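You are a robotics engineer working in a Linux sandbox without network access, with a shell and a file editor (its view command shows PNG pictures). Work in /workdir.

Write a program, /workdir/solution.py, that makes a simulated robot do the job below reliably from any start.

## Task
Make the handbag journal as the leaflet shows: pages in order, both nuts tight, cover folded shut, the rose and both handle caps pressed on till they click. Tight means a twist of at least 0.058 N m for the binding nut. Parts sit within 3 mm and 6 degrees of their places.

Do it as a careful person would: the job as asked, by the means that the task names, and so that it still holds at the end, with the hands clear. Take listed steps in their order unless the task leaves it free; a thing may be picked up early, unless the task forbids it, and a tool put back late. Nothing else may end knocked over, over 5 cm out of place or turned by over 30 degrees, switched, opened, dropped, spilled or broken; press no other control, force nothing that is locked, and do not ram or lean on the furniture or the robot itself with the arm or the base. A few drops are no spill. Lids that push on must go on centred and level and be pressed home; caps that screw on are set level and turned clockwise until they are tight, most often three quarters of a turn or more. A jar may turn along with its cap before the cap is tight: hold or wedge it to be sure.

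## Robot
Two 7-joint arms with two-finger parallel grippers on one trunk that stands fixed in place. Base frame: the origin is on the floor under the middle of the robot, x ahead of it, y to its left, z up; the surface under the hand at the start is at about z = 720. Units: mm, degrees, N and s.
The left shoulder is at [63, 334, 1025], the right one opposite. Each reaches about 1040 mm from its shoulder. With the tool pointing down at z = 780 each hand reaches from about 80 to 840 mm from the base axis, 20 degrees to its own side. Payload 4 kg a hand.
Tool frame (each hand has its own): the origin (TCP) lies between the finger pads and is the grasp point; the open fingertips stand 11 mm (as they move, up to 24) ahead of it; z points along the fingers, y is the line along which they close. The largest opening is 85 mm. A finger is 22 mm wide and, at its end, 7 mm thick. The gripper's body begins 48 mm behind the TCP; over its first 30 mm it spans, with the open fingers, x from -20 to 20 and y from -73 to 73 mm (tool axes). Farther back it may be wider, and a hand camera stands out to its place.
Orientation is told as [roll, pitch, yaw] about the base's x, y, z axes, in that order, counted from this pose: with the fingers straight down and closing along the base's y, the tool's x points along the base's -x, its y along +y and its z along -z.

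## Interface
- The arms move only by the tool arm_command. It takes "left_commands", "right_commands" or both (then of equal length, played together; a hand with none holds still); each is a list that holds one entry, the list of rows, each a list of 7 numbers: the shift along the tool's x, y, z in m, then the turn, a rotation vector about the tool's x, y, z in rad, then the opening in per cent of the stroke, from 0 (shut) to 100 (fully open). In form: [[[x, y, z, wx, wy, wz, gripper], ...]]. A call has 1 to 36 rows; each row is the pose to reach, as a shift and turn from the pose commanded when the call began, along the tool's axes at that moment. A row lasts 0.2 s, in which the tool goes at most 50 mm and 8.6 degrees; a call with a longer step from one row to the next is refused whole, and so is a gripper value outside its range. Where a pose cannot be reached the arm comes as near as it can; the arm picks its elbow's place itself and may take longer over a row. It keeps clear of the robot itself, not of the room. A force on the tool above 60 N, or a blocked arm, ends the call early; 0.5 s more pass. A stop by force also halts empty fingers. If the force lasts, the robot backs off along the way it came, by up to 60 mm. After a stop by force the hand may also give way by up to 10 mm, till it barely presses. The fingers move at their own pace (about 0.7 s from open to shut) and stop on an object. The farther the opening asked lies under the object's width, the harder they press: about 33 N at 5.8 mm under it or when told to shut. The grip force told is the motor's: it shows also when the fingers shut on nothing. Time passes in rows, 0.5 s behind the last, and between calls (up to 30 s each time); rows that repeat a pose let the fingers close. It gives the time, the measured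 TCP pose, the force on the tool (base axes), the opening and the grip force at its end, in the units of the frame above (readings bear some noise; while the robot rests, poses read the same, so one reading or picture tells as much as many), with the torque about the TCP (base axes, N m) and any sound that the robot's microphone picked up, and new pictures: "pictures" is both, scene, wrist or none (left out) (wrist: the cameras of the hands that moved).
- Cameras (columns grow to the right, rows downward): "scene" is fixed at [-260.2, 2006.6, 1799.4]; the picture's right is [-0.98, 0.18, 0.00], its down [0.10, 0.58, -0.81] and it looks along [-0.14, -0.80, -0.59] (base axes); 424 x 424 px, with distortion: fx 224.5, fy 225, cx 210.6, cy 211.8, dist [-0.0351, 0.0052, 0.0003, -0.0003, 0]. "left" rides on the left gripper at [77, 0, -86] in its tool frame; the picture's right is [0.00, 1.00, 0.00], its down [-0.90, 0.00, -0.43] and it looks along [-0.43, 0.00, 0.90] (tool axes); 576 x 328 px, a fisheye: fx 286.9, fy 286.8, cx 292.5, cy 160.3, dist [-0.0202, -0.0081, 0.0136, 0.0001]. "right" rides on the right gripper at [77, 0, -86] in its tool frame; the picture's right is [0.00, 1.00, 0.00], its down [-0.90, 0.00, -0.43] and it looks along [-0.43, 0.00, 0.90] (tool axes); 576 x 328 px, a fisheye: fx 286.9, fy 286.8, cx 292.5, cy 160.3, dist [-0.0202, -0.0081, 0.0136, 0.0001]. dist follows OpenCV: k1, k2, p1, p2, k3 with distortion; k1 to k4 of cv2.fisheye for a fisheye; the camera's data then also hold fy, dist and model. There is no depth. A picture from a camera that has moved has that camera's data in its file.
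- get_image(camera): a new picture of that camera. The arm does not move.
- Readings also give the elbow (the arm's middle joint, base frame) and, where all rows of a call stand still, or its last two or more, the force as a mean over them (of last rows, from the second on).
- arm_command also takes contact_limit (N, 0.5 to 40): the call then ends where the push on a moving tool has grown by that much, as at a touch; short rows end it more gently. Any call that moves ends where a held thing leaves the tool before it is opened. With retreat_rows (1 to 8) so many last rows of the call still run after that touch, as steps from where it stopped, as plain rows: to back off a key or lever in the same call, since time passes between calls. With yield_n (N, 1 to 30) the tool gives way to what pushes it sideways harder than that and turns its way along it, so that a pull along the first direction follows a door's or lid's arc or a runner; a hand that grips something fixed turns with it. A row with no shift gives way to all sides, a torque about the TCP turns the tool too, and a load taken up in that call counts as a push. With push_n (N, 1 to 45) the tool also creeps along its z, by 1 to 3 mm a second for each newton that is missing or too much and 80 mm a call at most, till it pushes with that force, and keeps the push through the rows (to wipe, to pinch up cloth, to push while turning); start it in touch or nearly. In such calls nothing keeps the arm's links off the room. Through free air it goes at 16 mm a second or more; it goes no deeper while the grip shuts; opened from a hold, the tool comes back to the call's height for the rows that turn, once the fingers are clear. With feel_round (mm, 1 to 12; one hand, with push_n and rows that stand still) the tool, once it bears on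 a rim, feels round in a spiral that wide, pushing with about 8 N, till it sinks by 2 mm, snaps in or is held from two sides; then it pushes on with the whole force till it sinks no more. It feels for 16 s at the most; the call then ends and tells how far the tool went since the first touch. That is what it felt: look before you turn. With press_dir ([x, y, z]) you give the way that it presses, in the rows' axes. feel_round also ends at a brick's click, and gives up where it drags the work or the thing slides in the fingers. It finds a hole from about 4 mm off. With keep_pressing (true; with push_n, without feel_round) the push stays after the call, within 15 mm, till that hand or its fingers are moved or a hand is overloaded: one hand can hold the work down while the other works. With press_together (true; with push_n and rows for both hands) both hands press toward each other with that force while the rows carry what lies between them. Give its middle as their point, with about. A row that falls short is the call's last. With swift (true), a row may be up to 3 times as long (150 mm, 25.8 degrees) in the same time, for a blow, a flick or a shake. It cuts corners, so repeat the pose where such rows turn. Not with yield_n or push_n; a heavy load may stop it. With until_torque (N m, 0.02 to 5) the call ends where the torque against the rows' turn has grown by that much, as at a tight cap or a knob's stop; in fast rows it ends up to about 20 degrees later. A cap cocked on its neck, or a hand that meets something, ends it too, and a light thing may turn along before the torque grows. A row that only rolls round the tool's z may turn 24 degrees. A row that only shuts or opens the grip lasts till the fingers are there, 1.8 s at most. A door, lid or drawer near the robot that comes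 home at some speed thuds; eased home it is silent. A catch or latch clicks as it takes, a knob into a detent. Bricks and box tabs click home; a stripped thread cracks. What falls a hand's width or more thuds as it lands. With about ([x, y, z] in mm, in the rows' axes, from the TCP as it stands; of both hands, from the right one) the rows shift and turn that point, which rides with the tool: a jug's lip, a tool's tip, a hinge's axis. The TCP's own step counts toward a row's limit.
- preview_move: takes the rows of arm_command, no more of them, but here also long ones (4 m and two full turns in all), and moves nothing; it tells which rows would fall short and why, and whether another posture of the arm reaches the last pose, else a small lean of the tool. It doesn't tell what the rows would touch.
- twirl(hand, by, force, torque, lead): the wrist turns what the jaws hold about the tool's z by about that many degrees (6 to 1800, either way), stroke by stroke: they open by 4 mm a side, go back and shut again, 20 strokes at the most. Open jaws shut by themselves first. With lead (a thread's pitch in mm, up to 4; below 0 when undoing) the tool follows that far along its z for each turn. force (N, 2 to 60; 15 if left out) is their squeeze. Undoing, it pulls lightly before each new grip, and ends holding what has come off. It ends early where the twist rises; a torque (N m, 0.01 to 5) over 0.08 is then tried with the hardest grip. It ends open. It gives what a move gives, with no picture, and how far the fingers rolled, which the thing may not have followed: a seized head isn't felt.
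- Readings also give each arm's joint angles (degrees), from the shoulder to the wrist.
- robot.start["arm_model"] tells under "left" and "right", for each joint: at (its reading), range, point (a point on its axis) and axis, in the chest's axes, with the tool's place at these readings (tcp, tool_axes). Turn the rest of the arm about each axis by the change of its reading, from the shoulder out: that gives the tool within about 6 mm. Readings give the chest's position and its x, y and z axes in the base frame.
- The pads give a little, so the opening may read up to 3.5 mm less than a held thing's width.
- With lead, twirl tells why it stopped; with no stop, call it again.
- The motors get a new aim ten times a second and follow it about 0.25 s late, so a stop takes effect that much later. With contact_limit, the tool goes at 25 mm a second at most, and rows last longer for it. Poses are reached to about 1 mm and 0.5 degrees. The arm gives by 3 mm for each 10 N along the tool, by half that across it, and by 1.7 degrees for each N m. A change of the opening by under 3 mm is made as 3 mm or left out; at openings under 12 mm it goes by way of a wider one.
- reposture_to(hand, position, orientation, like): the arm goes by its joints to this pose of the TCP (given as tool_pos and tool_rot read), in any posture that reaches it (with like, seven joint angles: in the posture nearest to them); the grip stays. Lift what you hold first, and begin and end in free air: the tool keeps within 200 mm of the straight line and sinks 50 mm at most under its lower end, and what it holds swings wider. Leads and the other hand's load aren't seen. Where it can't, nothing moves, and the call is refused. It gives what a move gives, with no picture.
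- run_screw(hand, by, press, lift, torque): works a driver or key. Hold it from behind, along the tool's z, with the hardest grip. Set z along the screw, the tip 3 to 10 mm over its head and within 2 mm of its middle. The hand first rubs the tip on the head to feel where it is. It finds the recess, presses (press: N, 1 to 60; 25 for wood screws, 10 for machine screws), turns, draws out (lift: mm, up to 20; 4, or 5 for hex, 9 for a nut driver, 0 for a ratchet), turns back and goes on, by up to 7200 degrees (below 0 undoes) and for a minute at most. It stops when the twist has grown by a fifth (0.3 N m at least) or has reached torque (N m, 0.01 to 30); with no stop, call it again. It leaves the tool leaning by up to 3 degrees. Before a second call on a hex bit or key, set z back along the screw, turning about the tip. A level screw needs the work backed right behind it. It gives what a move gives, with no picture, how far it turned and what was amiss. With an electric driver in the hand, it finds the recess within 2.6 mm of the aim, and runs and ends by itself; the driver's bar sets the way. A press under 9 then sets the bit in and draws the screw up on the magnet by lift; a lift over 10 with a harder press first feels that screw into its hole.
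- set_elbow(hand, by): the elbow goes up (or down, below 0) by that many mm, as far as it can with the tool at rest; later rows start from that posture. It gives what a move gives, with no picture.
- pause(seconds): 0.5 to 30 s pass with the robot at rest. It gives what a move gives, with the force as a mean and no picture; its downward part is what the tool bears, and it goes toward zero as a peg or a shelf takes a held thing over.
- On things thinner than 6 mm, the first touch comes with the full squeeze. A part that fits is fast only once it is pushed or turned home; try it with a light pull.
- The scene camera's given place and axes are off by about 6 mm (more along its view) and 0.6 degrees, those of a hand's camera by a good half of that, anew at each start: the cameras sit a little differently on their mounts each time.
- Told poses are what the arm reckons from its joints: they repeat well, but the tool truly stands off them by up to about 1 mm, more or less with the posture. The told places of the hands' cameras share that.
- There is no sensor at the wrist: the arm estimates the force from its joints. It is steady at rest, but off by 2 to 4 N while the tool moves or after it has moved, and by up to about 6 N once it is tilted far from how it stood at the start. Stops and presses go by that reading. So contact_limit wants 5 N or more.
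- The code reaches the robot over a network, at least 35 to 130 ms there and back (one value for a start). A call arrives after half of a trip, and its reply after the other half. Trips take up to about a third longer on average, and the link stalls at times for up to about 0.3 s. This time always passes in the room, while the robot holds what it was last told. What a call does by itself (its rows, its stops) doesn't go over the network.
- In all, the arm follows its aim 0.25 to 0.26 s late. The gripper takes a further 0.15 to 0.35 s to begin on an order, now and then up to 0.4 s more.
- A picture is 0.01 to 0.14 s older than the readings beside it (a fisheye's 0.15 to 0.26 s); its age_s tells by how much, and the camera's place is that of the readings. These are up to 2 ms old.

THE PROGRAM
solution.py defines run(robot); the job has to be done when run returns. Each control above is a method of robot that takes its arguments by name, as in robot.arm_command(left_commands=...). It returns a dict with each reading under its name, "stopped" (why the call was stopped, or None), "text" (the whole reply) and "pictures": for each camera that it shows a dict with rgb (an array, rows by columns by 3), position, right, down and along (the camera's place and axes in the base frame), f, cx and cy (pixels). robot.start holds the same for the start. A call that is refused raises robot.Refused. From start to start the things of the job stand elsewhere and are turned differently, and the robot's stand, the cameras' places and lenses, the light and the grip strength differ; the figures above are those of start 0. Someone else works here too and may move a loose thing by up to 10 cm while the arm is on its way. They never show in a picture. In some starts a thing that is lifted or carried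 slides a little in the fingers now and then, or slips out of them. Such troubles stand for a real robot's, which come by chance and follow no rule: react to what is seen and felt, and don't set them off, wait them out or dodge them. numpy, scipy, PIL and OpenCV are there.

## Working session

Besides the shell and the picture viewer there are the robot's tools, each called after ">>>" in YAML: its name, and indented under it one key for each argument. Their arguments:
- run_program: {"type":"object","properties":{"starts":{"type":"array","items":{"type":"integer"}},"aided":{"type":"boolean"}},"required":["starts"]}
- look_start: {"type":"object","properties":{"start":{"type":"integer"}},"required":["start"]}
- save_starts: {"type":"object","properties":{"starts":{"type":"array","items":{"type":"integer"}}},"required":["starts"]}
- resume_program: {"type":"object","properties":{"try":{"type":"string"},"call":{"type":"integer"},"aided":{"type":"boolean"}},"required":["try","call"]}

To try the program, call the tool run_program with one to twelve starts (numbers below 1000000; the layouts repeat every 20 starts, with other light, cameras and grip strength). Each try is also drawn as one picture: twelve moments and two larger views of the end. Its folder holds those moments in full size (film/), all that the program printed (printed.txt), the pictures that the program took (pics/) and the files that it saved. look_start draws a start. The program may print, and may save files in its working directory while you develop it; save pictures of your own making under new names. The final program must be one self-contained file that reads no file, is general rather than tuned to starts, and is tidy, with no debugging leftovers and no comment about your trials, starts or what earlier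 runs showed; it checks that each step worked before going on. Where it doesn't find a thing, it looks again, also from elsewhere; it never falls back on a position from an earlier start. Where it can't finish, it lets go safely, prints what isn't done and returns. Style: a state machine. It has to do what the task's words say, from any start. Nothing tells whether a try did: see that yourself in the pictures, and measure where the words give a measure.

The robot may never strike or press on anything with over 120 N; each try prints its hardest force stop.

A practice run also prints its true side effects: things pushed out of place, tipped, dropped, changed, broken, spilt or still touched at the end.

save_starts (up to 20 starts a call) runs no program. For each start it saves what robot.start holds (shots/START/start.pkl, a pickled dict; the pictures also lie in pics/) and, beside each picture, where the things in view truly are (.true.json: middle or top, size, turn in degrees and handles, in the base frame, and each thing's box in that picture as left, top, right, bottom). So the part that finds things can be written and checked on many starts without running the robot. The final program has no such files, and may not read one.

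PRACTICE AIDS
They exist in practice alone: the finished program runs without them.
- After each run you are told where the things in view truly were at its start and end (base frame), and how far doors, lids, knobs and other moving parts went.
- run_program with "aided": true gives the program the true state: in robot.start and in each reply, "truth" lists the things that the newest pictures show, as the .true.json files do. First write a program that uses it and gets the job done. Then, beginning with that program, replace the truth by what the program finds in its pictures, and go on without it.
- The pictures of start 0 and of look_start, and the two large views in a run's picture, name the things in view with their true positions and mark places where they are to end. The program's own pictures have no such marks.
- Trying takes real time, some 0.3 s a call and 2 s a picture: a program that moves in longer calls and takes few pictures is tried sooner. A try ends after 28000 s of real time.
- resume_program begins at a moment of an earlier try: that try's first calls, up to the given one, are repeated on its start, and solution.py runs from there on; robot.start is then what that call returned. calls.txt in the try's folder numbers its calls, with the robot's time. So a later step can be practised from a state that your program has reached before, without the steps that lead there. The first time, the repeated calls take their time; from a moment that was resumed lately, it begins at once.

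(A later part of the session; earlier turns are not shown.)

```bash
cd /workdir && cat src/f_arm.py
```

```text
# ---------------------------------------------------------------- the arms

class Trouble(Exception):
    """A step did not go as it should; back names an earlier state that has to be done again."""

    def __init__(self, message, back=None):
        super().__init__(message)
        self.back = back


TRAVEL_Z = 815.0
STROKE = 85.0
ALL_YAWS = np.arange(0, 360, 15.0)
HAND_HULL = np.array([(102, y, z) for y in (-25, 25) for z in (-70, -110)]
                     + [(x, y, -48) for x in (-20, 20) for y in (-73, 73)]
                     + [55 * toward(angle) + UP * z for angle in ALL_YAWS for z in (-130, -310)])


class Arm:
    """One arm: its measured pose, the pose last commanded, its camera and what it holds."""

    def __init__(self, robot, name):
        self.robot, self.name = robot, name
        self.side = 1 if name == "left" else -1
        self.shoulder = (np.array(robot.start["chest position"])
                         + robot.start["arm_model"][name]["point"][1])
        self.correction = np.zeros(7)
        self.bias = np.eye(4)    # turns a true pose into the one that this arm measures
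        self.fence = np.inf      # x of the leaflet's foot
        self.held = None         # a held thing's pose in the tool frame
        self.origin = None       # the tool pose in which it was picked up
        self.pressing = False    # the fingers hold the cover down
        self.clicked = False
        self.opening = STROKE
        self.adopt(robot.start)

    def read(self, reply):
        self.reply = reply
        angles = Rotation.from_euler("xyz", reply[self.name + "_tool_rot"], degrees=True)
        self.pose = pose(reply[self.name + "_tool_pos"], angles.as_matrix() @ TOOL_DOWN)
        self.width = reply[self.name + "_width"]
        self.joints = reply[self.name + "_joint angles"]
        self.clicked |= "click" in reply.get("text", "")

    def adopt(self, reply):
        """Takes the measured pose as the commanded one, after a call that found its own way."""
        self.read(reply)
        self.aim = self.pose
        wound = self.bearing(self.pose) - 180 - self.side * self.joints[6]
        self.yaw = wound + wrap(yaw_and_lean(self.pose)[0] - wound)

    def view(self):
        return View(self.reply["pictures"][self.name], self.correction, self.width)

    def load(self):
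        """Where the held thing is."""
        return self.pose @ self.held

    def putting(self, place):
        """The tool pose that brings the held thing to a place."""
        return place @ inverse(self.held)

    # -- which poses suit the arm

    def bearing(self, target):
        """The direction of the forearm as the leant tool sees it; the last joint turns from there."""
        reach = apply(target, (0, 0, -310)) - self.shoulder
        bend = np.arccos(np.clip((norm(reach) ** 2 + 314 ** 2 - 421 ** 2) / (628 * norm(reach)), -1, 1))
        slope = min(bend - np.arcsin(unit(reach)[2]), 1.2)
        forearm = toward(heading(reach)) * np.cos(slope) - UP * np.sin(slope)
        return heading(turn(-yaw_and_lean(target)[1]) @ forearm)

    def strain(self, target):
        """By how many mm the wrist would be outside its comfortable distance from the shoulder."""
        distance = norm(apply(target, (0, 0, -310)) - self.shoulder)
        return max(0.0, distance - 712, 275 - distance)

    def awkward(self, target):
        """A cost for strain, for a wrist near its stop and for a hand near the leaflet."""
        x, _, z = apply(target, HAND_HULL).T
        room = abs(wrap(yaw_and_lean(target)[0] - self.bearing(target)))
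        return self.strain(target) + 2 * max(0, 30 - room) + max(0, (x - 0.36 * (z - TABLE_Z)).max() - self.fence)

    def effort(self, target):
        return self.awkward(target) + norm(yaw_and_lean(target)[1]) / 4 + abs(self.winding(target) - self.yaw) / 40

    def eased(self, target, point):
        """The pose, leant about a point as little as brings it into comfortable reach."""
        axis = unit(np.cross(UP, point - self.shoulder))
        for angle in sorted(range(-45, 46, 2), key=abs):
            if self.strain(target) == 0:
                break
            leant = pose(point, turn(axis * angle)) @ moved(target, -point)
            if self.strain(leant) == 0:
                return leant
        return target

    def winding(self, *targets):
        """The yaw of the first target, in the turn that leaves the wrist most room for them all."""
        yaws = np.unwrap([yaw_and_lean(target)[0] for target in targets], period=360)
        offsets = np.unwrap([yaw - self.bearing(target) for yaw, target in zip(yaws, targets)], period=360)
        middle = (offsets.min() + offsets.max()) / 2
        return yaws[0] + wrap(middle + 180) - 180 - middle

    # -- moves

    def play(self, rows, loaded=False, **options):
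        """Runs rows (pose, yaw in full turns); gives why they stopped early, or None.

        loaded says that the tool presses on something and so stands off its commanded pose.
        """
        while rows:
            batch, rows = rows[:36], rows[36:]
            steps = [inverse(self.aim) @ row for row, _ in batch]
            commands = [[*map(float, s[:3, 3] / 1000), *map(float, np.radians(rotvec_of(s))),
                         self.opening / STROKE * 100] for s in steps]
            extra = {k: v for k, v in options.items() if not (rows and k == "pictures")}
            reply = self.robot.arm_command(**{self.name + "_commands": [commands]}, **extra)
            self.read(reply)
            self.aim, self.yaw = batch[-1]
            stopped = reply["stopped"] or ("out of reach" if "out of reach" in reply["text"] else None)
            distance, angle = gap(self.aim, self.pose)
            if stopped or not loaded and (distance > 2 or angle > 1):
                self.adopt(reply)
            if stopped:
                return stopped
        return None

    def move(self, *targets, opening=None, step=45.0, yaw=None, rest=0, **options):
        """Goes through the targets in straight lines; yaw names the last one's yaw in full turns."""
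        if opening is not None:
            self.opening = float(np.clip(opening, 0, STROKE))
        rows = []
        position, (_, lean), angle = self.aim[:3, 3], yaw_and_lean(self.aim), self.yaw
        for target in targets:
            new_angle, new_lean = yaw_and_lean(target)
            near = angle if yaw is None or target is not targets[-1] else yaw
            new_angle = near + wrap(new_angle - near)
            count = int(np.ceil(max(norm(target[:3, 3] - position) / step, 1,
                                    np.hypot(new_angle - angle, 1.3 * norm(new_lean - lean)) / 7.5)))
            for k in np.arange(1, count + 1) / count:
                row_angle = angle + k * (new_angle - angle)
                rows.append((pose(position + k * (target[:3, 3] - position),
                                  tool(row_angle, lean + k * (new_lean - lean))), row_angle))
            position, lean, angle = target[:3, 3], new_lean, new_angle
        return self.play(rows + (rows[-1:] or [(self.aim, self.yaw)]) * rest, **options)

    def go(self, *targets, **options):
        """A move that must get there."""
        stopped = self.move(*targets, **options)
        if stopped:
            raise Trouble(f"the {self.name} arm stopped: {stopped}")

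    def roll(self, by, **options):
        """Turns the upright tool about its axis in the fastest rows; clockwise is below 0."""
        angles = np.linspace(0, by, int(np.ceil(abs(by) / 23.5)) + 1)[1:]
        return self.play([(self.aim @ flat((0, 0, 0), -angle), self.yaw + angle) for angle in angles], **options)

    def settle(self, target, **options):
        """Goes to a pose and takes out what the motors leave over."""
        self.go(target, rest=1, **options)
        for _ in range(3):
            distance, angle = gap(self.pose, target)
            if distance < 0.3 and angle < 0.4:
                break
            self.aim = self.pose
            self.go(target, rest=1)

    def travel(self, target, *later, height=TRAVEL_Z, opening=None, step=45.0, **options):
        """Goes up, across and down to a pose, with the wrist turned to suit the later poses too."""
        height = max(height, min(self.aim[2, 3], target[2, 3]))
        if self.aim[2, 3] < height - 1:
            self.go(at_height(self.aim, height), step=20)
        self.pressing = False
        above = at_height(target, max(height, target[2, 3]))
        low = target[2, 3] < height
        self.go(above, yaw=self.winding(target, *later), opening=opening, step=step, **({} if low else options))
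        if low:
            self.go(target, step=20, **options)

    def shoot(self, target=None, *later, **options):
        """A picture from a pose, taken once the arm has come to rest."""
        if target is None:
            self.go(rest=1, pictures="wrist")
        else:
            self.travel(target, *later, rest=3, pictures="wrist", **options)
        return self.view()

    def look(self, point, height, yaws=ALL_YAWS, aside=0.2):
        """A picture of a point from a height over it, with the camera aside by a share of that height."""
        poses = [self.eased(pose(point + UP * (height - 86) + toward(yaw) * (77 - aside * height), tool(yaw)), point)
                 for yaw in yaws]
        return self.shoot(min(poses, key=self.effort), opening=STROKE)

    def grip(self, opening):
        self.move(opening=opening, rest=1, loaded=True)

    def touch(self, target):
        """Moves gently toward a pose; tells whether something was met on the way."""
        stopped = self.move(target, step=2.0, contact_limit=6.0)
        if stopped and "force" not in stopped and "blocked" not in stopped:
            raise Trouble(f"the {self.name} arm stopped: {stopped}")
        return stopped is not None

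    def push(self, force, rows=10, **options):
        """Presses straight down with a force."""
        self.move(rest=rows, push_n=force, press_dir=[float(c) for c in -self.aim[2, :3]], **options)
        self.adopt(self.reply)

    def pick(self, thing, grasp, width, squeeze, clear, slack):
        """Takes a thing of a width from a height clear over its grasp; the floor may be slack higher than thought."""
        advance = finger_reach(width) - finger_reach(self.opening)
        self.settle(raised(grasp, clear), step=20)
        if self.touch(raised(grasp, -advance)):
            if self.pose[2, 3] + advance > grasp[2, 3] + slack:
                raise Trouble("the fingers met something before they were round the part")
            grasp = at_height(grasp, self.pose[2, 3] + advance + 0.4)
        self.settle(grasp)
        self.grip(squeeze)
        if not width - 3.5 < self.width < width + 2 or self.width < squeeze + 0.5:
            raise Trouble("the fingers did not close on the part")
        self.held, self.origin = inverse(self.pose) @ thing, self.pose

    def release(self, by=10.0, rise=45.0):
        self.held = None
        self.grip(self.width + by)
        self.go(raised(self.aim, rise), step=12)

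    def withdraw(self):
        """After trouble: puts back what is still held, and lifts the hand clear."""
        self.adopt(self.reply)
        if self.held is not None and self.width > self.opening + 0.5:
            self.travel(raised(self.origin, 12), height=max(self.aim[2, 3] + 10, 800), step=25)
            self.touch(self.origin)
        if self.held is not None or self.aim[2, 3] < TRAVEL_Z and not self.pressing:
            self.release(6)

    def park(self):
        if self.side * self.aim[1, 3] < 480 or self.aim[2, 3] < 880:
            yaw = np.clip(self.yaw, -280, -80)
            self.travel(pose((400, 520 * self.side, 900), tool(yaw)), height=860, opening=STROKE)

    def straighten(self):
        """Brings the arm into its usual posture, with the elbow over the line to the hand."""
        if self.joints[1] < 0 or abs(self.joints[2]) > 100:
            target = pose((450, self.pose[1, 3], max(1000, self.pose[2, 3] - 50)), tool(-90))
            azimuth = heading(target[:3, 3] - self.shoulder)
            self.adopt(self.robot.reposture_to(
                hand=self.name, position=[float(c) for c in target[:3, 3]], orientation=[0, 0, -90],
                like=[-self.side * azimuth, 35, 0, 95, 0, 50, self.side * (azimuth - 90)]))
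```

```bash
cd /workdir && cat src/g_bench.py
```

```text
# ---------------------------------------------------------------- finding and handling things

class State(Enum):
    SURVEY = "finding the cover and the pressing block"
    SEAT_COVER = "laying the cover on the block"
    CALIBRATE = "measuring the cameras against the cover"
    STACK_PAGES = "stacking the pages"
    SET_NUTS = "setting the nuts on their posts"
    TIGHTEN_NUTS = "tightening the nuts"
    MAKE_ROOM = "making room to fold"
    FOLD_FRONT = "folding the front panel"
    FOLD_FLAP = "folding the flap"
    PRESS_ROSE = "pressing the rose on"
    LAY_HANDLE = "laying the handle on its pins"
    PRESS_CAPS = "pressing the caps on"
    DONE = "done"


ACROSS = (165.0, 180.0, 195.0)      # yaws at which the picture's long side lies along the bench
FLAP_V = 32.0                       # where along its width the flap is folded and held


class Bench:
    """What is known of the things on the bench, and the skills to find, take and press them."""

    def __init__(self, robot):
        self.robot = robot
        self.left, self.right = Arm(robot, "left"), Arm(robot, "right")
        self.block = self.cover = self.handle = None
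        self.folded = False
        self.pages = {}
        self.leads = {NUT: [], ROSE: [], CAP: []}

    def use(self, arm):
        """Gets the other arm out of the way, unless it is holding the cover down."""
        other = self.right if arm is self.left else self.left
        if not other.pressing:
            other.park()
        return arm

    def on_cover(self, arm, point, yaw=0.0):
        """A pose in the cover's frame, as an arm measures it."""
        return arm.bias @ self.cover @ flat(point, yaw)

    def seat(self):
        return self.block @ flat((SEAT_ON_BLOCK, 0, CARD))

    def sweep(self, side, near=None):
        """Points from over which the whole bench is seen: those nearest a point, or on one side, first."""
        points = [self.block[:3, 3] + (x, side * y, BOARD_Z - BLOCK_Z) for y in (320, 30, -240) for x in (-140, 20)]
        return points if near is None else sorted(points, key=lambda point: norm(point - near))

    # -- the cover

    def find_cover(self):
        """Looks for the open cover, at its last place first."""
        arm = self.use(self.left)
        points = [vec(x, y, BLOCK_Z) for x in (560, 400) for y in (100, 350, -150)]
        if self.cover is not None:
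            points.insert(0, apply(self.cover, (20, 0, 0)))
        for point in points:
            view = arm.look(point, 265, ACROSS)
            cover, score = spot_cover(view)
            if score > 0.38:
                cover = fit_cover([view], cover, ANY_WAY)
                if cover is not None:
                    self.cover = cover
                    return view
        raise Trouble("the cover was not found")

    def find_block(self, view):
        """Looks again from over where the block seems to be, till it is in the middle of the picture."""
        for point in (vec(*self.cover[:2, 3], BLOCK_Z) + (0, y, 0) for y in (-200, 200, 0)):
            for _ in range(3):
                block, score = spot_block(view, self.cover)
                if score < 0.3:
                    break
                if abs(block[1, 3] - view.position[1]) < 45 and score > 0.38:
                    self.block = block
                    self.left.fence = self.right.fence = block[0, 3] + 125
                    return
                view = self.left.look(block[:3, 3], 265, ACROSS)
            view = self.left.look(point, 265, ACROSS)
        raise Trouble("the pressing block was not found")

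    def track(self, arm, view):
        """Brings the cover's pose up to date from a close picture."""
        guess = arm.bias @ self.cover
        cover = fit_bag(view, guess) if self.folded else fit_cover([view], guess, ON_LEVEL)
        if cover is None:
            raise Trouble("the cover is not where it was", None if self.folded else State.SEAT_COVER)
        self.cover = inverse(arm.bias) @ cover

    # -- pages and handle

    def find_pages(self, names):
        arm, finds = self.use(self.left), []
        row = [self.block[:3, 3] + (-165, y, 0) for y in (95, -95)]
        for point in row + self.sweep(1):
            finds += [find for find in spot_pages(arm.look(point, 250, ACROSS))
                      if gap(find[1], self.on_cover(arm, (PAGE_SEAT, 0, 0)))[0] > 25]
            finds = distinct(finds, 25)
            if len(finds) >= len(names):
                self.pages = name_pages(finds, names)
                return
        raise Trouble("not all pages were found")

    def find_handle(self):
        arm = self.use(self.right)
        points = [self.block[:3, 3] + (20, y, 0) for y in (-300, -150)] + self.sweep(-1)
        if self.handle is not None:
            points.insert(0, apply(self.handle, HANDLE_MIDDLE))
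        for point in points:
            view = arm.look(point, 240, ACROSS)
            handle, score = spot_handle(view, lambda grid: under_cover(self.cover, grid) & (not self.folded))
            self.handle = fit_handle([view], handle) if score > 0.4 else None
            if self.handle is not None:
                return
        raise Trouble("the handle was not found")

    def take_handle(self, place):
        """Takes the handle by the apex of its arc, in the way that suits a place for it too."""
        arm = self.right
        hold = min((pose(HANDLE_APEX + UP * (finger_reach(9) - 5), tool(yaw)) for yaw in (90, -90)),
                   key=lambda hold: arm.awkward(self.handle @ hold) + arm.awkward(place @ hold))
        view = arm.shoot(raised(self.handle @ hold, 45), place @ hold, opening=28)
        handle = fit_handle([view], self.handle)
        if handle is None:
            raise Trouble("the handle is not where it was")
        self.handle = handle
        arm.pick(handle, handle @ hold, 2 * BEAD_RADIUS, 0, clear=16, slack=4)

    def crowding(self, handle, height):
        """Whether the handle lies on the cover's seat, or higher than a height where the flap is hooked."""
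        u, v, z = apply(inverse(self.seat()) @ handle, BEADS[:, 0]).T
        return ((u > -165) & (u < 200) & (abs(v) < 78) | (u > -225) & (abs(v - FLAP_V) < 28) & (z > height)).any()

    def clear_handle(self, height):
        """Moves the handle away from the block if it is in the way; tells whether it was."""
        self.find_handle()
        if not self.crowding(self.handle, height):
            return False
        place = at_height(levelled(self.handle), BOARD_Z + BEAD_RADIUS)
        while self.crowding(moved(place, 12 * self.block[:3, 0]), -np.inf):
            place = moved(place, -5 * self.block[:3, 0])
        arm = self.right
        self.take_handle(place)
        arm.travel(arm.putting(at_height(place, BLOCK_Z + BEAD_RADIUS + 4)), height=790, step=25)
        arm.touch(arm.putting(at_height(place, BLOCK_Z + BEAD_RADIUS)))
        arm.release()
        self.handle = place
        return True

    # -- nuts, rose and caps

    def arm_for(self, kind):
        return self.use(self.right if kind is CAP else self.left)

    def loose(self, kind, point):
        """Whether a point is one where a loose part may lie: not on the leaflet, and not a seat of its kind."""
        seats = {NUT: BINDING_POSTS, ROSE: (CLASP_POST,), CAP: (*EAR_PINS, CLASP_POST)}[kind]
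        place = apply(inverse(self.cover), point)
        return point[0] < self.block[0, 3] + 135 and min(norm((place - seat)[:2]) for seat in seats) > 9

    def note_leads(self, view, kind):
        leads = []
        for clue, spot in spot_parts(view, kind):
            if self.loose(kind, spot[:3, 3]):
                shape = locate([view], raised(spot, -kind.height / 2), kind.shape, 3)[1]
                leads.append((min(clue, 0.7) + shape - 0.4 * under_cover(self.cover, spot[:3, 3]), spot))
        self.leads[kind] = distinct(self.leads[kind] + leads, 12)

    def inspect(self, arm, kind, lead):
        """Looks closely at a lead from two sides; gives the part's pose and the pictures, or None."""
        views = [arm.look(lead[:3, 3], 150)]
        spots = [spot[:3, 3] for _, spot in spot_parts(views[0], kind) if norm((spot - lead)[:2, 3]) < 14]
        if not spots:
            self.note_leads(views[0], kind)
            return None
        views.append(arm.look(spots[0], 135, arm.yaw + vec(-120, -90, 90, 120), aside=0.5))
        part, score = fit_part(views, kind, spots[0])
        if tilt_of(part) > 10 and score > 0.2:
            first = arm.yaw
            views += [arm.look(kind.middle(part), 125, [first + by], aside=0.6) for by in (-120, 120)]
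            part, score = fit_part(views, kind, spots[0])
        return (part, views) if score > 0.33 and self.loose(kind, part[:3, 3]) else None

    def find_part(self, kind):
        """Follows up the leads for a kind of part, sweeping the bench for more; the find stays the first lead."""
        arm, refuted = self.arm_for(kind), []
        last = self.leads[kind][0][1][:3, 3] if self.leads[kind] else None
        for count, point in enumerate([None, *self.sweep(arm.side, last)]):
            if point is not None:
                self.note_leads(arm.look(point, 230, ACROSS), kind)
            while self.leads[kind] and self.leads[kind][0][0] > (0.9, 0.9, 0.7, 0.7, 0.6, 0.6, 0.45)[count]:
                lead = self.leads[kind].pop(0)[1]
                if len(refuted) > 12 or any(norm((lead - other)[:2, 3]) < 8 for other in refuted):
                    continue
                found = self.inspect(arm, kind, lead)
                if found:
                    self.leads[kind].insert(0, (2.0, pose(kind.middle(found[0]))))
                    return found
                refuted.append(lead)
        raise Trouble(f"no loose {kind.name} was found")

    def take_part(self, arm, kind, part, views, grasp, *later):
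        """Looks once more from just over a grasp, and takes the part."""
        view = arm.shoot(raised(grasp, 32), *later, opening=2 * kind.radius + 16)
        seen, score = locate([view], part, kind.shape, 3, 0.25)
        if score < 0.27:
            raise Trouble(f"the {kind.name} is not where it was")
        if gap(seen, part)[0] < 1.2:
            seen, _ = fit_edges([view, *views], seen, kind.shape, (3, 3, 2, 0, 0, 0), (0.8,))
        arm.pick(seen, moved(grasp, (seen - part)[:3, 3]), 2 * kind.radius, kind.squeeze,
                 clear=kind.height + 2, slack=3)

    def restage(self, kind, part, views):
        """Sets a part down on a free spot nearby, turned as far toward upright as one grasp allows."""
        arm, tilt = self.arm_for(kind), tilt_of(part)
        middle, floor = kind.middle(part), kind.lowest(part)
        grid, busy = clutter(views[0], floor)
        options = []
        for direction in [heading(part[:3, 2])] if 10 < tilt < 170 else ALL_YAWS:
            for camera, lean in ((camera, lean) for camera in (180, 0) for lean in (-20, -10, 0, 8, 15, 25)):
                tip = vec(*middle[:2], floor + 1 + 11 * np.sin(np.radians(abs(lean)))) + toward(direction) * tilt / 40
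                grasp = (pose(tip, tool(direction + camera, toward(direction + 90) * lean))
                         @ pose(-UP * finger_reach(2 * kind.radius)))
                by = min(tilt, lean + (55 if camera else 10))
                cost = arm.awkward(grasp) + self.fouling(grid, busy, kind, grasp) + abs(lean - tilt / 6) / 4
                options.append((cost + 30 * (40 < tilt - by < 90), grasp, toward(direction + 90) * -by))
        _, grasp, righting = min(options, key=lambda option: option[0])
        stance = turn(righting) @ part[:3, :3]
        u, v, _ = np.moveaxis(apply(inverse(self.seat()), grid), -1, 0)
        cost = (ndimage.maximum_filter(blur(busy, 4), 35) + np.linalg.norm(grid - middle, axis=2) / 300
                + ((u > -230) & (u < 230) & (abs(v) < 105)) - np.linalg.norm(grid - arm.shoulder, axis=2).clip(0, 440) / 150)
        spot = grid[np.unravel_index(cost.argmin(), cost.shape)]
        places = [pose(spot, turn(UP * yaw) @ stance) for yaw in ALL_YAWS]
        hold = inverse(part) @ grasp
        place = min(places, key=lambda place: arm.awkward(place @ hold)
                    - norm(apply(place @ hold, (0, 0, -150)) - self.block[:3, 3]) / 20)
        place = raised(place, TABLE_Z - 1 - kind.lowest(place))
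        self.take_part(arm, kind, part, views, grasp)
        arm.travel(arm.putting(raised(place, 20)), height=795, step=20)
        arm.touch(arm.putting(place))
        self.leads[kind][0] = (2.0, pose(kind.middle(arm.load())))
        arm.release(14)

    @staticmethod
    def fouling(grid, busy, kind, grasp):
        """A cost for whatever shows where the fingers would come down."""
        centre = apply(grasp, UP * finger_reach(2 * kind.radius))
        along, across, _ = np.moveaxis(abs((grid - centre) @ turn(UP * heading(grasp[:3, 1]))), -1, 0)
        return 150 * busy[(across < 13) & (along > kind.radius + 4) & (along < kind.radius + 19)].mean()

    def fetch(self, kind, seats):
        """Takes a loose part for the most convenient of some seats (pose, pitches, offset), and gives that pose."""
        for _ in range(5):
            part, views = self.find_part(kind)
            if tilt_of(part) < 10:
                break
            self.restage(kind, part, views)
        else:
            raise Trouble(f"the {kind.name} would not stand upright")
        arm = self.arm_for(kind)
        grid, busy = clutter(views[0], part[2, 3] + 3)
        fouling = [self.fouling(grid, busy, kind, flat(part[:3, 3], yaw) @ kind.hold(0, 0)) for yaw in ALL_YAWS]
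        options = []
        for seat, pitches, offset in seats:
            for pitch in pitches:
                hold = kind.hold(pitch, offset)
                cost = arm.awkward(seat @ hold) + abs(pitch) / 2
                options += [(cost + foul + arm.awkward(flat(part[:3, 3], yaw) @ hold)
                             + abs(arm.winding(flat(part[:3, 3], yaw) @ hold) - arm.winding(seat @ hold)) / 60,
                             flat(part[:3, 3], yaw), hold, seat) for yaw, foul in zip(ALL_YAWS, fouling)]
        _, part, hold, seat = min(options, key=lambda option: option[0])
        self.take_part(arm, kind, part, views, part @ hold)
        return seat

    def bring(self, arm, kind, seat, top, height):
        """Carries the held part over a post whose top is at a height, and sets it on; gives its foot's height."""
        place = inverse(arm.bias @ self.cover) @ seat
        view = arm.shoot(arm.putting(at_height(seat, self.cover[2, 3] + top + 35)), height=height, step=25)
        part, score = locate([view], arm.load(), kind.shape, 4, 0.25)
        part, _ = fit_edges([view], part, kind.shape, (3, 3, 0, 0, 0, 0), (0.8,))
        if score < 0.3 or gap(part, arm.load())[0] > 1.5:
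            raise Trouble(f"the {kind.name} has slid in the fingers")
        arm.held = inverse(arm.pose) @ part
        self.track(arm, view)
        base = arm.bias @ self.cover @ at_height(place, 0)
        arm.settle(arm.putting(raised(base, top + 2.5)), step=15)
        arm.touch(arm.putting(raised(base, place[2, 3] - 2)))
        if self.foot(arm) > top - 2:
            arm.push(9, feel_round=2.5)
            arm.push(3)
        if self.foot(arm) > top - 2:
            raise Trouble(f"the {kind.name} did not go on its post")

    def foot(self, arm):
        """The held part's height over the back panel."""
        return apply(inverse(arm.bias @ self.cover) @ arm.load(), (0, 0, 0))[2]

    def press_home(self, arm):
        """Presses straight down, harder and harder till it clicks, and eases off."""
        arm.clicked = False
        for force in (15, 25, 35, 45):
            arm.push(force)
            if arm.clicked:
                break
        arm.push(3)
        return arm.clicked

    # -- holding and folding the cover

    def finger(self, arm, u, v, z, width=0.0, outer=True, lean=49):
        """The leant hand whose lower finger has its tip's inner or outer corner at a point of the cover."""
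        return (self.on_cover(arm, (u, v, z)) @ pose((0, 0, 0), tool(90, (0, arm.side * lean, 0)))
                @ pose((0, arm.side * (width / 2 + 4 * outer), -finger_reach(width))))

    def corner(self, arm):
        """Where on the cover the shut fingers' lower corner is."""
        return apply(inverse(arm.bias @ self.cover) @ arm.pose, (0, -4 * arm.side, finger_reach(0)))

    def hold_down(self, u, v):
        """Holds the open cover on the block with the right hand's shut fingers."""
        arm = self.right
        arm.travel(self.finger(arm, u, v, 12), height=790, opening=0)
        if not arm.touch(self.finger(arm, u, v, -4)) or abs(self.corner(arm)[2]) > 3:
            raise Trouble("the fingers did not come down on the cover")
        arm.go(raised(arm.aim, -2.5), loaded=True)
        arm.pressing = True

    def lead_panel(self, arm, v, width, path):
        """Leads a panel along a path: the angles of its strip and of itself, and the finger's place on it."""
        strip = SPINE_WIDTH if arm.side > 0 else STRIP_WIDTH
        points = [vec(SPINE_HINGE, -CARD / 2, 0) + strip * toward(first) + run * toward(second)
                  + CARD / 2 * toward(second - 90) for first, second, run in path]
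        arm.go(*(self.finger(arm, arm.side * u, v, z, width, outer=second > 130)
                 for (u, z, _), (_, second, _) in zip(points, path)), step=8, opening=width, loaded=True)

    def hook_panel(self, arm, v, width, end):
        """Gets the lower finger under the end of a panel that overhangs the block."""
        def at(depth, z):
            return self.finger(arm, end - arm.side * depth, v, z, width, outer=False)

        arm.travel(at(-9, 20), opening=width)
        arm.settle(at(-9, -2.6), step=6)
        arm.go(at(3, -2.8), at(6, -2.3), at(9, 0), at(12, 4), step=2.5)

    def close_panel(self, arm, v, width, last, u, shut):
        """Shuts the fingers over a panel and presses it down till its eyelet is over the clasp post.

        The strip leans in too far as it is led, so the panel is drawn back while it rests on the post's tip.
        """
        for opening in np.linspace(width, 0, int(width / 25) + 2)[1:]:
            self.lead_panel(arm, v, opening, [last])
        arm.go(self.finger(arm, u, v, shut + 10), step=3)
        for drag in (5, 3, -10, 8, None):
            if not arm.touch(self.finger(arm, self.corner(arm)[0], v, shut - 5)):
                raise Trouble("the panel did not come along")
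            if self.corner(arm)[2] < shut:
                arm.go(raised(arm.aim, -2), loaded=True)
                arm.pressing = True
                return
            if drag:
                arm.go(raised(arm.aim, -1), moved(arm.aim, arm.side * drag * self.cover[:3, 0] - UP),
                       step=1, loaded=True)
                arm.adopt(arm.reply)
        raise Trouble("the eyelet did not go over the clasp post")
```

```bash
cd /workdir && cat src/h_job.py; cat tr.py
```

```text
# ---------------------------------------------------------------- the job

FRONT_RISE = ((5, 5, 86), (10, 10, 82), (20, 20, 74), (30, 30, 70), (45, 45, 67), (60, 60, 64), (75, 75, 61),
              (90, 90, 58), (95, 100, 54), (98, 110, 48), (101, 120, 38))
FRONT_OVER = ((101, 130, 32), (101, 140, 28), (101, 150, 26))
FLAP_PATH = ((8, 9, 42), (16, 18, 39), (28, 31, 36), (42, 46, 33), (56, 62, 31), (70, 77, 30), (84, 92, 29),
             (95, 107, 27), (97, 120, 25), (97, 135, 24), (97, 150, 22))
PITCHES = (0, -6, 6, -12, 12, -18, 18)
STROKE_TURN, STROKES, TIGHT = 260.0, 6, 0.11
TRIES = 6


class Job(Bench):
    """One method for each state. It does one piece of work, checks it, and gives the next state."""

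    def __init__(self, robot):
        super().__init__(robot)
        self.calibrated = False
        self.missing_pages = list(PAGE_ORDER)
        self.bare_posts, self.loose_nuts, self.bare_pins = [0, 1], {}, [1, 0]

    def survey(self):
        views = [View(self.robot.start["pictures"][arm.name]) for arm in (self.left, self.right)]
        cover, score = max(map(spot_cover, views), key=lambda find: find[1])
        if self.cover is None and score > 0.38:
            self.cover = cover
        self.right.straighten()
        self.right.park()
        self.left.straighten()
        self.find_block(self.find_cover())
        return State.SEAT_COVER

    def seat_cover(self):
        self.find_cover()
        offset = inverse(self.seat()) @ self.cover
        if abs(offset[0, 3]) < 15 and abs(offset[1, 3]) < 7 and abs(yaw_of(offset)) < 5 and tilt_of(offset) < 2:
            self.cover = at_height(levelled(self.cover), BLOCK_Z + CARD)
            return State.CALIBRATE
        if self.clear_handle(np.inf):
            return State.SEAT_COVER
        arm = self.use(self.left)
        hold = pose(CLASP_POST + UP * (12 + finger_reach(5)), tool(0))
        by = 90 - yaw_of(self.cover) % 360
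        midway = flat(self.seat()[:3, 3] - (35, 0, 0), yaw_of(self.cover) + by / 2)
        view = arm.shoot(raised(self.cover @ hold, 45), midway @ hold, self.seat() @ hold, opening=26)
        self.cover = fit_cover([view], self.cover, ANY_WAY)
        if self.cover is None:
            raise Trouble("the cover is not where it was")
        arm.pick(self.cover, self.cover @ hold, 5, 0, clear=28, slack=3)
        arm.go(arm.putting(at_height(self.cover, 765)), step=8)
        arm.go(*(arm.putting(at_height(place, 765)) for place in (midway, self.seat())), step=20)
        arm.go(arm.putting(raised(self.seat(), 15)), step=8, rest=3, pictures="wrist")
        held = fit_cover([arm.view()], arm.load(), ANY_WAY)
        if held is not None:
            arm.held = inverse(arm.pose) @ held
        arm.settle(arm.putting(raised(self.seat(), 8)), step=8)
        arm.touch(arm.putting(raised(self.seat(), -8)))
        self.cover = self.seat()
        arm.release(14)
        return State.SEAT_COVER

    def calibrate(self):
        if not self.calibrated:
            covers = [self.calibrate_arm(self.use(arm)) for arm in (self.right, self.left)]
            self.cover, self.right.bias = covers[1], covers[0] @ inverse(covers[1])
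            self.calibrated = True
            self.find_block(self.find_cover())
            return State.SEAT_COVER
        self.cover = at_height(self.cover, self.cover_z)
        return State.STACK_PAGES

    def calibrate_arm(self, arm):
        """Feels for the cover's height, then finds the camera's errors from six pictures; gives the cover's pose."""
        centre = apply(self.cover, (10, 0, 0))
        views = [arm.shoot(arm.eased(pose(centre + shift, tool(yaw)), centre), opening=STROKE) for shift, yaw in
                 (((0, 0, 170), -90), ((0, 70, 85), -90), ((0, -70, 85), -120), ((0, 0, 85), -180),
                  ((0, 0, 85), -260), ((-30, 30, 75), -240))]
        feeler = arm.eased(pose(centre + UP * finger_reach(0), tool(-180)), centre)
        arm.travel(raised(feeler, 12), height=800, opening=0)
        if not arm.touch(raised(feeler, -6)):
            raise Trouble("the cover was not felt", State.SEAT_COVER)
        self.cover_z = apply(arm.pose, [(x, y, finger_reach(0)) for x in (-9, 9) for y in (-4, 4)])[:, 2].min()
        arm.go(raised(arm.aim, 50), step=15)
        found = calibrate(views, at_height(self.cover, self.cover_z), arm.correction)
        if found is None:
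            raise Trouble("the cover's print was not found in all pictures", State.SEAT_COVER)
        arm.correction = found[0]
        return levelled(found[1])

    def stack_pages(self):
        if not self.missing_pages:
            return State.SET_NUTS
        arm, name = self.use(self.left), self.missing_pages[0]
        if name not in self.pages:
            self.find_pages(self.missing_pages)
        page = self.pages.pop(name)
        level = PAGE_THICK * (len(PAGE_ORDER) - len(self.missing_pages) + 1)
        seat = self.on_cover(arm, (PAGE_SEAT, 0, level))
        hold = min((pose((0, 40 * end, finger_reach(PAGE_WIDTH) - 5), tool(90 * end)) for end in (1, -1)),
                   key=lambda hold: arm.awkward(page @ hold) + arm.awkward(seat @ hold))
        view = arm.shoot(raised(page @ hold, 40), seat @ hold, height=800, opening=PAGE_WIDTH + 12)
        page = fit_page(view, page, (30, 30, 8, 1, 1, 30))
        if page is None:
            raise Trouble(f"the {name} page is not where it was")
        page = levelled(page) if tilt_of(page) < 2.5 else page
        arm.pick(page, page @ hold, PAGE_WIDTH, PAGE_WIDTH - 2, clear=9, slack=4)
        over = BINDING_HEIGHT + PAGE_THICK - level
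        view = arm.shoot(arm.putting(raised(seat, over + 5)), height=800, step=25)
        page = fit_page(view, arm.load(), (10, 10, 2, 2, 2, 5))
        if page is None:
            raise Trouble(f"the {name} page has slid in the fingers")
        arm.held = inverse(arm.pose) @ page
        self.track(arm, view)
        seat = self.on_cover(arm, (PAGE_SEAT, 0, level))
        arm.settle(arm.putting(raised(seat, over + 1.5)))
        arm.touch(arm.putting(raised(seat, 3)))
        if arm.load()[2, 3] > seat[2, 3] + 7:
            raise Trouble(f"the {name} page did not go over the posts")
        arm.release(rise=30)
        page = fit_page(arm.shoot(), seat, (5, 5, 5, 1, 1, 5), reach=2)
        if page is None or gap(page, seat)[0] > 2.5:
            raise Trouble(f"the {name} page does not lie on the stack")
        self.missing_pages.pop(0)
        return State.STACK_PAGES

    def nut_height(self, post):
        """The height of the nut on a binding post, or None if there is none."""
        arm = self.left
        view = arm.look(self.on_cover(arm, BINDING_POSTS[post] + UP * NUT_LOOSE)[:3, 3], 130, (-120, -90, -60), 0.6)
        self.track(arm, view)
        return height_on_post(view, NUT, self.on_cover(arm, BINDING_POSTS[post])[:3, 3], np.arange(12, 25, 0.25))

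    def set_nuts(self):
        if not self.bare_posts:
            return State.TIGHTEN_NUTS
        arm, post = self.left, self.bare_posts[0]
        self.right.park()
        seats = [(self.on_cover(arm, BINDING_POSTS[post] + UP * NUT_LOOSE, yaw), PITCHES, 0) for yaw in (150, 180, 210)]
        self.bring(arm, NUT, self.fetch(NUT, seats), BINDING_HEIGHT, 800)
        arm.release(rise=30)
        self.leads[NUT].pop(0)
        height = self.nut_height(post)
        if height is None or height > NUT_LOOSE + 2:
            raise Trouble("the nut does not sit on its post")
        self.loose_nuts[self.bare_posts.pop(0)] = 0
        return State.SET_NUTS

    def tighten_nuts(self):
        if not self.loose_nuts:
            return State.MAKE_ROOM
        arm, post = self.left, min(self.loose_nuts)
        if not self.right.pressing:
            self.hold_down(-68, 0)
        height = self.nut_height(post)
        if height is None:
            del self.loose_nuts[post]
            self.bare_posts.append(post)
            raise Trouble("a nut has come off its post", State.SET_NUTS)

        def grasp():
            foot = NUT_LOOSE - self.loose_nuts[post] * STROKE_TURN / 360 * NUT_PITCH
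            upright = self.on_cover(arm, BINDING_POSTS[post] + UP * foot) @ NUT.hold(0, 0)
            return pose(upright[:3, 3], tool(arm.bearing(upright) - 180 + STROKE_TURN / 2))

        arm.travel(raised(grasp(), 12), height=800, opening=22)
        arm.settle(grasp(), step=6)
        while self.loose_nuts[post] < STROKES:
            arm.grip(NUT.squeeze)
            if arm.width < NUT.squeeze + 0.5:
                raise Trouble("the fingers did not close on the nut")
            arm.go(raised(arm.aim, -1), loaded=True)
            stopped = arm.roll(-STROKE_TURN, loaded=True)
            self.loose_nuts[post] += 1
            arm.grip(22)
            if stopped or arm.roll(STROKE_TURN):
                raise Trouble("the wrist was stopped while it turned the nut")
            arm.settle(grasp())
        stops = 0
        for _ in range(4):
            arm.adopt(self.robot.twirl(hand=arm.name, by=720, force=15, lead=NUT_PITCH, torque=TIGHT))
            stops += "twist" in (arm.reply["stopped"] or "")
            if stops == 2:
                break
        arm.release(4, rise=30)
        height = self.nut_height(post)
        if stops < 2 or height is None or height > NUT_TIGHT + 1.5:
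            raise Trouble("the nut is not tight on the pages")
        del self.loose_nuts[post]
        return State.TIGHTEN_NUTS

    def make_room(self):
        """Sees to it that nothing is in the way of the folding fingers, and that the rose is ready to be taken."""
        self.right.park()
        part, views = self.find_part(ROSE)
        u, v, _ = apply(inverse(self.cover), part[:3, 3])
        if tilt_of(part) > 10 or u < 220 and abs(v) < 30 or under_cover(self.cover, part[:3, 3], 12):
            self.restage(ROSE, part, views)
            return State.MAKE_ROOM
        return State.MAKE_ROOM if self.clear_handle(2 - BEAD_RADIUS) else State.FOLD_FRONT

    def fold_front(self):
        self.right.park()
        arm = self.left
        if not self.folded:
            self.track(arm, arm.look(apply(self.cover, (0, 0, 0)), 170, (-120, -90)))
        arm.travel(self.finger(arm, 190, 0, 40, STROKE, outer=False))
        self.hold_down(-44, 25)
        self.folded = True
        self.hook_panel(arm, 0, STROKE, 175)
        self.lead_panel(arm, 0, STROKE, FRONT_RISE)
        self.hold_down(-75, 25)
        self.lead_panel(arm, 0, STROKE, FRONT_OVER)
        self.close_panel(arm, 0, STROKE, (101, 148, 26), 26, 26.5)
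        return State.FOLD_FLAP

    def fold_flap(self):
        arm = self.right
        self.hook_panel(arm, FLAP_V, 56, -137)
        self.lead_panel(arm, FLAP_V, 56, FLAP_PATH)
        self.close_panel(arm, FLAP_V, 56, (97, 148, 22), -29.5, 29.5)
        u, _, z = self.corner(arm)
        arm.go(self.finger(arm, u, FLAP_V, z - 2, lean=60), loaded=True)
        self.left.go(moved(self.left.aim, 25 * self.cover[:3, 0] + 25 * UP), step=5)
        self.left.pressing = False
        return State.PRESS_ROSE

    def press_rose(self):
        arm = self.left
        seats = [(self.on_cover(arm, CLASP_POST + UP * ROSE_HOME, 180), (0, -6, -12, -18), 0)]
        self.bring(arm, ROSE, self.fetch(ROSE, seats), CLASP_HEIGHT, 820)
        if not self.press_home(arm):
            raise Trouble("the rose did not click")
        arm.release(6)
        arm.park()
        self.right.go(moved(self.right.aim, 20 * UP - 25 * self.cover[:3, 0]), step=5)
        self.right.pressing = False
        return State.LAY_HANDLE

    def bag_view(self):
        """A picture of the folded bag from straight above, with its pose brought up to date."""
        arm = self.use(self.right)
        view = arm.look(self.on_cover(arm, HANDLE_SEAT[:3, 3])[:3, 3], 175, (-90, -270), aside=0.1)
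        self.track(arm, view)
        return view

    def lay_handle(self):
        arm = self.right
        self.bag_view()
        seat = arm.bias @ self.cover @ HANDLE_SEAT
        self.find_handle()
        self.take_handle(seat)
        view = arm.shoot(arm.putting(raised(seat, PIN_HEIGHT + 8)), height=800, step=25)
        handle = fit_handle([view], arm.load(), (5, 5, 2, 4, 4, 3))
        if handle is None:
            raise Trouble("the handle has slid in the fingers")
        arm.held = inverse(arm.pose) @ handle
        arm.settle(arm.putting(raised(seat, PIN_HEIGHT + 2)))
        arm.touch(arm.putting(raised(seat, 1.5)))
        arm.release()
        self.handle = seat
        view = self.bag_view()
        seat = arm.bias @ self.cover @ HANDLE_SEAT
        handle = fit_handle([view], seat)
        if handle is None or max(gap(handle @ pose((0, v, 0)), seat @ pose((0, v, 0)))[0]
                                 for v in (-HANDLE_RADIUS, HANDLE_RADIUS)) > 3:
            raise Trouble("the handle's eyelets are not down on both pins")
        return State.PRESS_CAPS

    def press_caps(self):
        if not self.bare_pins:
            return State.DONE
        arm, pin = self.right, EAR_PINS[self.bare_pins[0]]
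        outward = np.sign(pin[1]) * 105
        seats = [(self.on_cover(arm, pin + UP * CAP_HOME, outward), (0, -6, 6, -12, 12, 18), 4),
                 (self.on_cover(arm, pin + UP * CAP_HOME, outward + 180), (0, -6, 6, -12, 12, -18), -4)]
        self.bring(arm, CAP, self.fetch(CAP, seats), PIN_HEIGHT, 805)
        if not self.press_home(arm):
            raise Trouble("the cap did not click")
        arm.release(5)
        self.leads[CAP].pop(0)
        self.bare_pins.pop(0)
        return State.PRESS_CAPS

    def recover(self, everything=False):
        """Puts back what is held and lifts the hands clear; a hand that holds the cover down stays, till the end."""
        for arm in (self.left, self.right):
            arm.pressing &= not everything
            try:
                if not arm.pressing:
                    arm.withdraw()
            except (Trouble, self.robot.Refused):
                arm.held = None
                arm.grip(arm.width + 10)


def run(robot):
    job, state, visits = Job(robot), State.SURVEY, Counter()
    while state is not State.DONE and visits[state] < TRIES:
        try:
            state = getattr(job, state.name.lower())()
        except (Trouble, robot.Refused) as trouble:
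            print(f"Trouble while {state.value}: {trouble}")
            visits[state] += 1
            job.recover()
            state = getattr(trouble, "back", None) or state
    job.recover(everything=True)
    job.left.park()
    job.right.park()
    if state is State.DONE:
        print("The journal is finished.")
    else:
        print("Not done:", ", ".join(later.value for later in list(State)[list(State).index(state):-1]))


import time, functools, pickle
T0=time.time()
np.set_printoptions(suppress=True,linewidth=200,precision=2)
def P(m): return None if m is None else (m[:3,3].round(1).tolist(),round(yaw_of(m),1),round(tilt_of(m),1))
def extra(r): return '|'.join(l for l in r['text'].split('\n') if l.strip() and not l.startswith(('left_','right_','time_s','chest','left joints','right joints','pictures','picture')))
class Log:
    f=open('log.txt','w'); t=0; n=0; pics=[]
def log(*a):
    print(f'[{Log.n} {Log.t:.0f}s]',*a,file=Log.f,flush=True)
def S(x):
    if isinstance(x,np.ndarray): return P(x) if x.shape==(4,4) else x.round(2).tolist() if x.size<12 else '..'
    if isinstance(x,(tuple,list)): return [S(y) for y in x[:6]]
    if isinstance(x,(float,np.floating)): return round(float(x),2)
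    if isinstance(x,View): return f'V{getattr(x,"n","")}'
    if isinstance(x,(Kind,Arm)): return x.name
    if callable(x): return 'f'
    return x
def traced(name,nargs=0,depth=[0]):
    fn=globals()[name]
    @functools.wraps(fn)
    def w(*a,**k):
        depth[0]+=1
        try: r=fn(*a,**k)
        finally: depth[0]-=1
        if depth[0]==0 or name=='fit_edges' and Log.top: log('  ',name,*S(a[:nargs]),'->',S(r))
        return r
    globals()[name]=w
Log.top=False
for n,k in (('spot_cover',1),('spot_block',1),('fit_cover',2),('calibrate',0),('fit_page',2),('spot_pages',1),('spot_handle',1),('fit_handle',2),('fit_bag',2),('fit_part',3),('height_on_post',2),('locate',2),('fit_edges',1)): traced(n,k)
def method(cls,name,after=None):
    fn=getattr(cls,name)
    def w(self,*a,**k):
        r=fn(self,*a,**k)
        log('  ',getattr(self,'name',''),name,*S(a[:2]),'->',S(r),*(after(self,*a) if after else ()))
        return r
    setattr(cls,name,w)
def st(a,*_): return P(a.pose),'w',a.width,'F',a.reply[a.name+'_wrist_force'],'q',[int(q) for q in a.joints]
for n in('touch','push','pick','grip','roll'): method(Arm,n,st)
for n in('foot','corner'): method(Bench,n)
_nl=Bench.note_leads
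def note_leads(self,view,kind):
    global locate
    keep=locate; locate=locate.__wrapped__
    _nl(self,view,kind); locate=keep
    log('   leads',kind.name,S(view),[(round(float(q),2),int(p[0,3]),int(p[1,3])) for q,p in self.leads[kind][:6]])
Bench.note_leads=note_leads
_view=Arm.view
def view(self):
    v=_view(self); v.n=Log.n; Log.pics.append((Log.n,self.name,self.correction.copy(),self.width,list(v.picture["position"]))); return v
Arm.view=view
class Spy:
    def __init__(self,robot): self.robot=robot; self.start=robot.start; self.Refused=robot.Refused
    def __getattr__(self,name):
        def call(**k):
            try: r=getattr(self.robot,name)(**k)
            except self.robot.Refused as e: log('REFUSED',name,e); raise
            Log.n+=1; Log.t=r.get('time_s',Log.t); e=extra(r)
            if e and 'changed by as much as was asked' not in e or 'sound' in e: log('   !',name,e[:330])
            return r
        return call
def snapshot(job):
    d={k:v for k,v in job.__dict__.items() if k not in('robot','left','right','leads')}
    d['leads']={k.name:v for k,v in job.leads.items()}
    for a in(job.left,job.right): d[a.name]={k:v for k,v in a.__dict__.items() if k not in('robot','reply')}
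    return pickle.dumps(d)
STOP=None; SKIP=(); SNAPS={}
for s in list(State)[:-1]:
    def wrapstate(s,fn):
        def w(self):
            if STOP and list(State).index(s)>=list(State).index(State[STOP]): return State.DONE
            if s.name in SKIP: return list(State)[list(State).index(s)+1]
            print(f'{s.name[:9]}@{Log.n}',end=' '); log('==',s.name,'real',int(time.time()-T0))
            SNAPS[Log.n]=(s.name,snapshot(self)); pickle.dump({'snaps':SNAPS,'pics':Log.pics},open('snaps.pkl','wb'))
            try: return fn(self)
            except Exception as e: log('XX',type(e).__name__,e); raise
        return w
    setattr(Job,s.name.lower(),wrapstate(s,getattr(Job,s.name.lower())))
_run=run
def run(robot):
    try: _run(Spy(robot))
    finally:
        pickle.dump({'snaps':SNAPS,'pics':Log.pics},open('snaps.pkl','wb')); print('end',Log.n,Log.t,'real',int(time.time()-T0))
```

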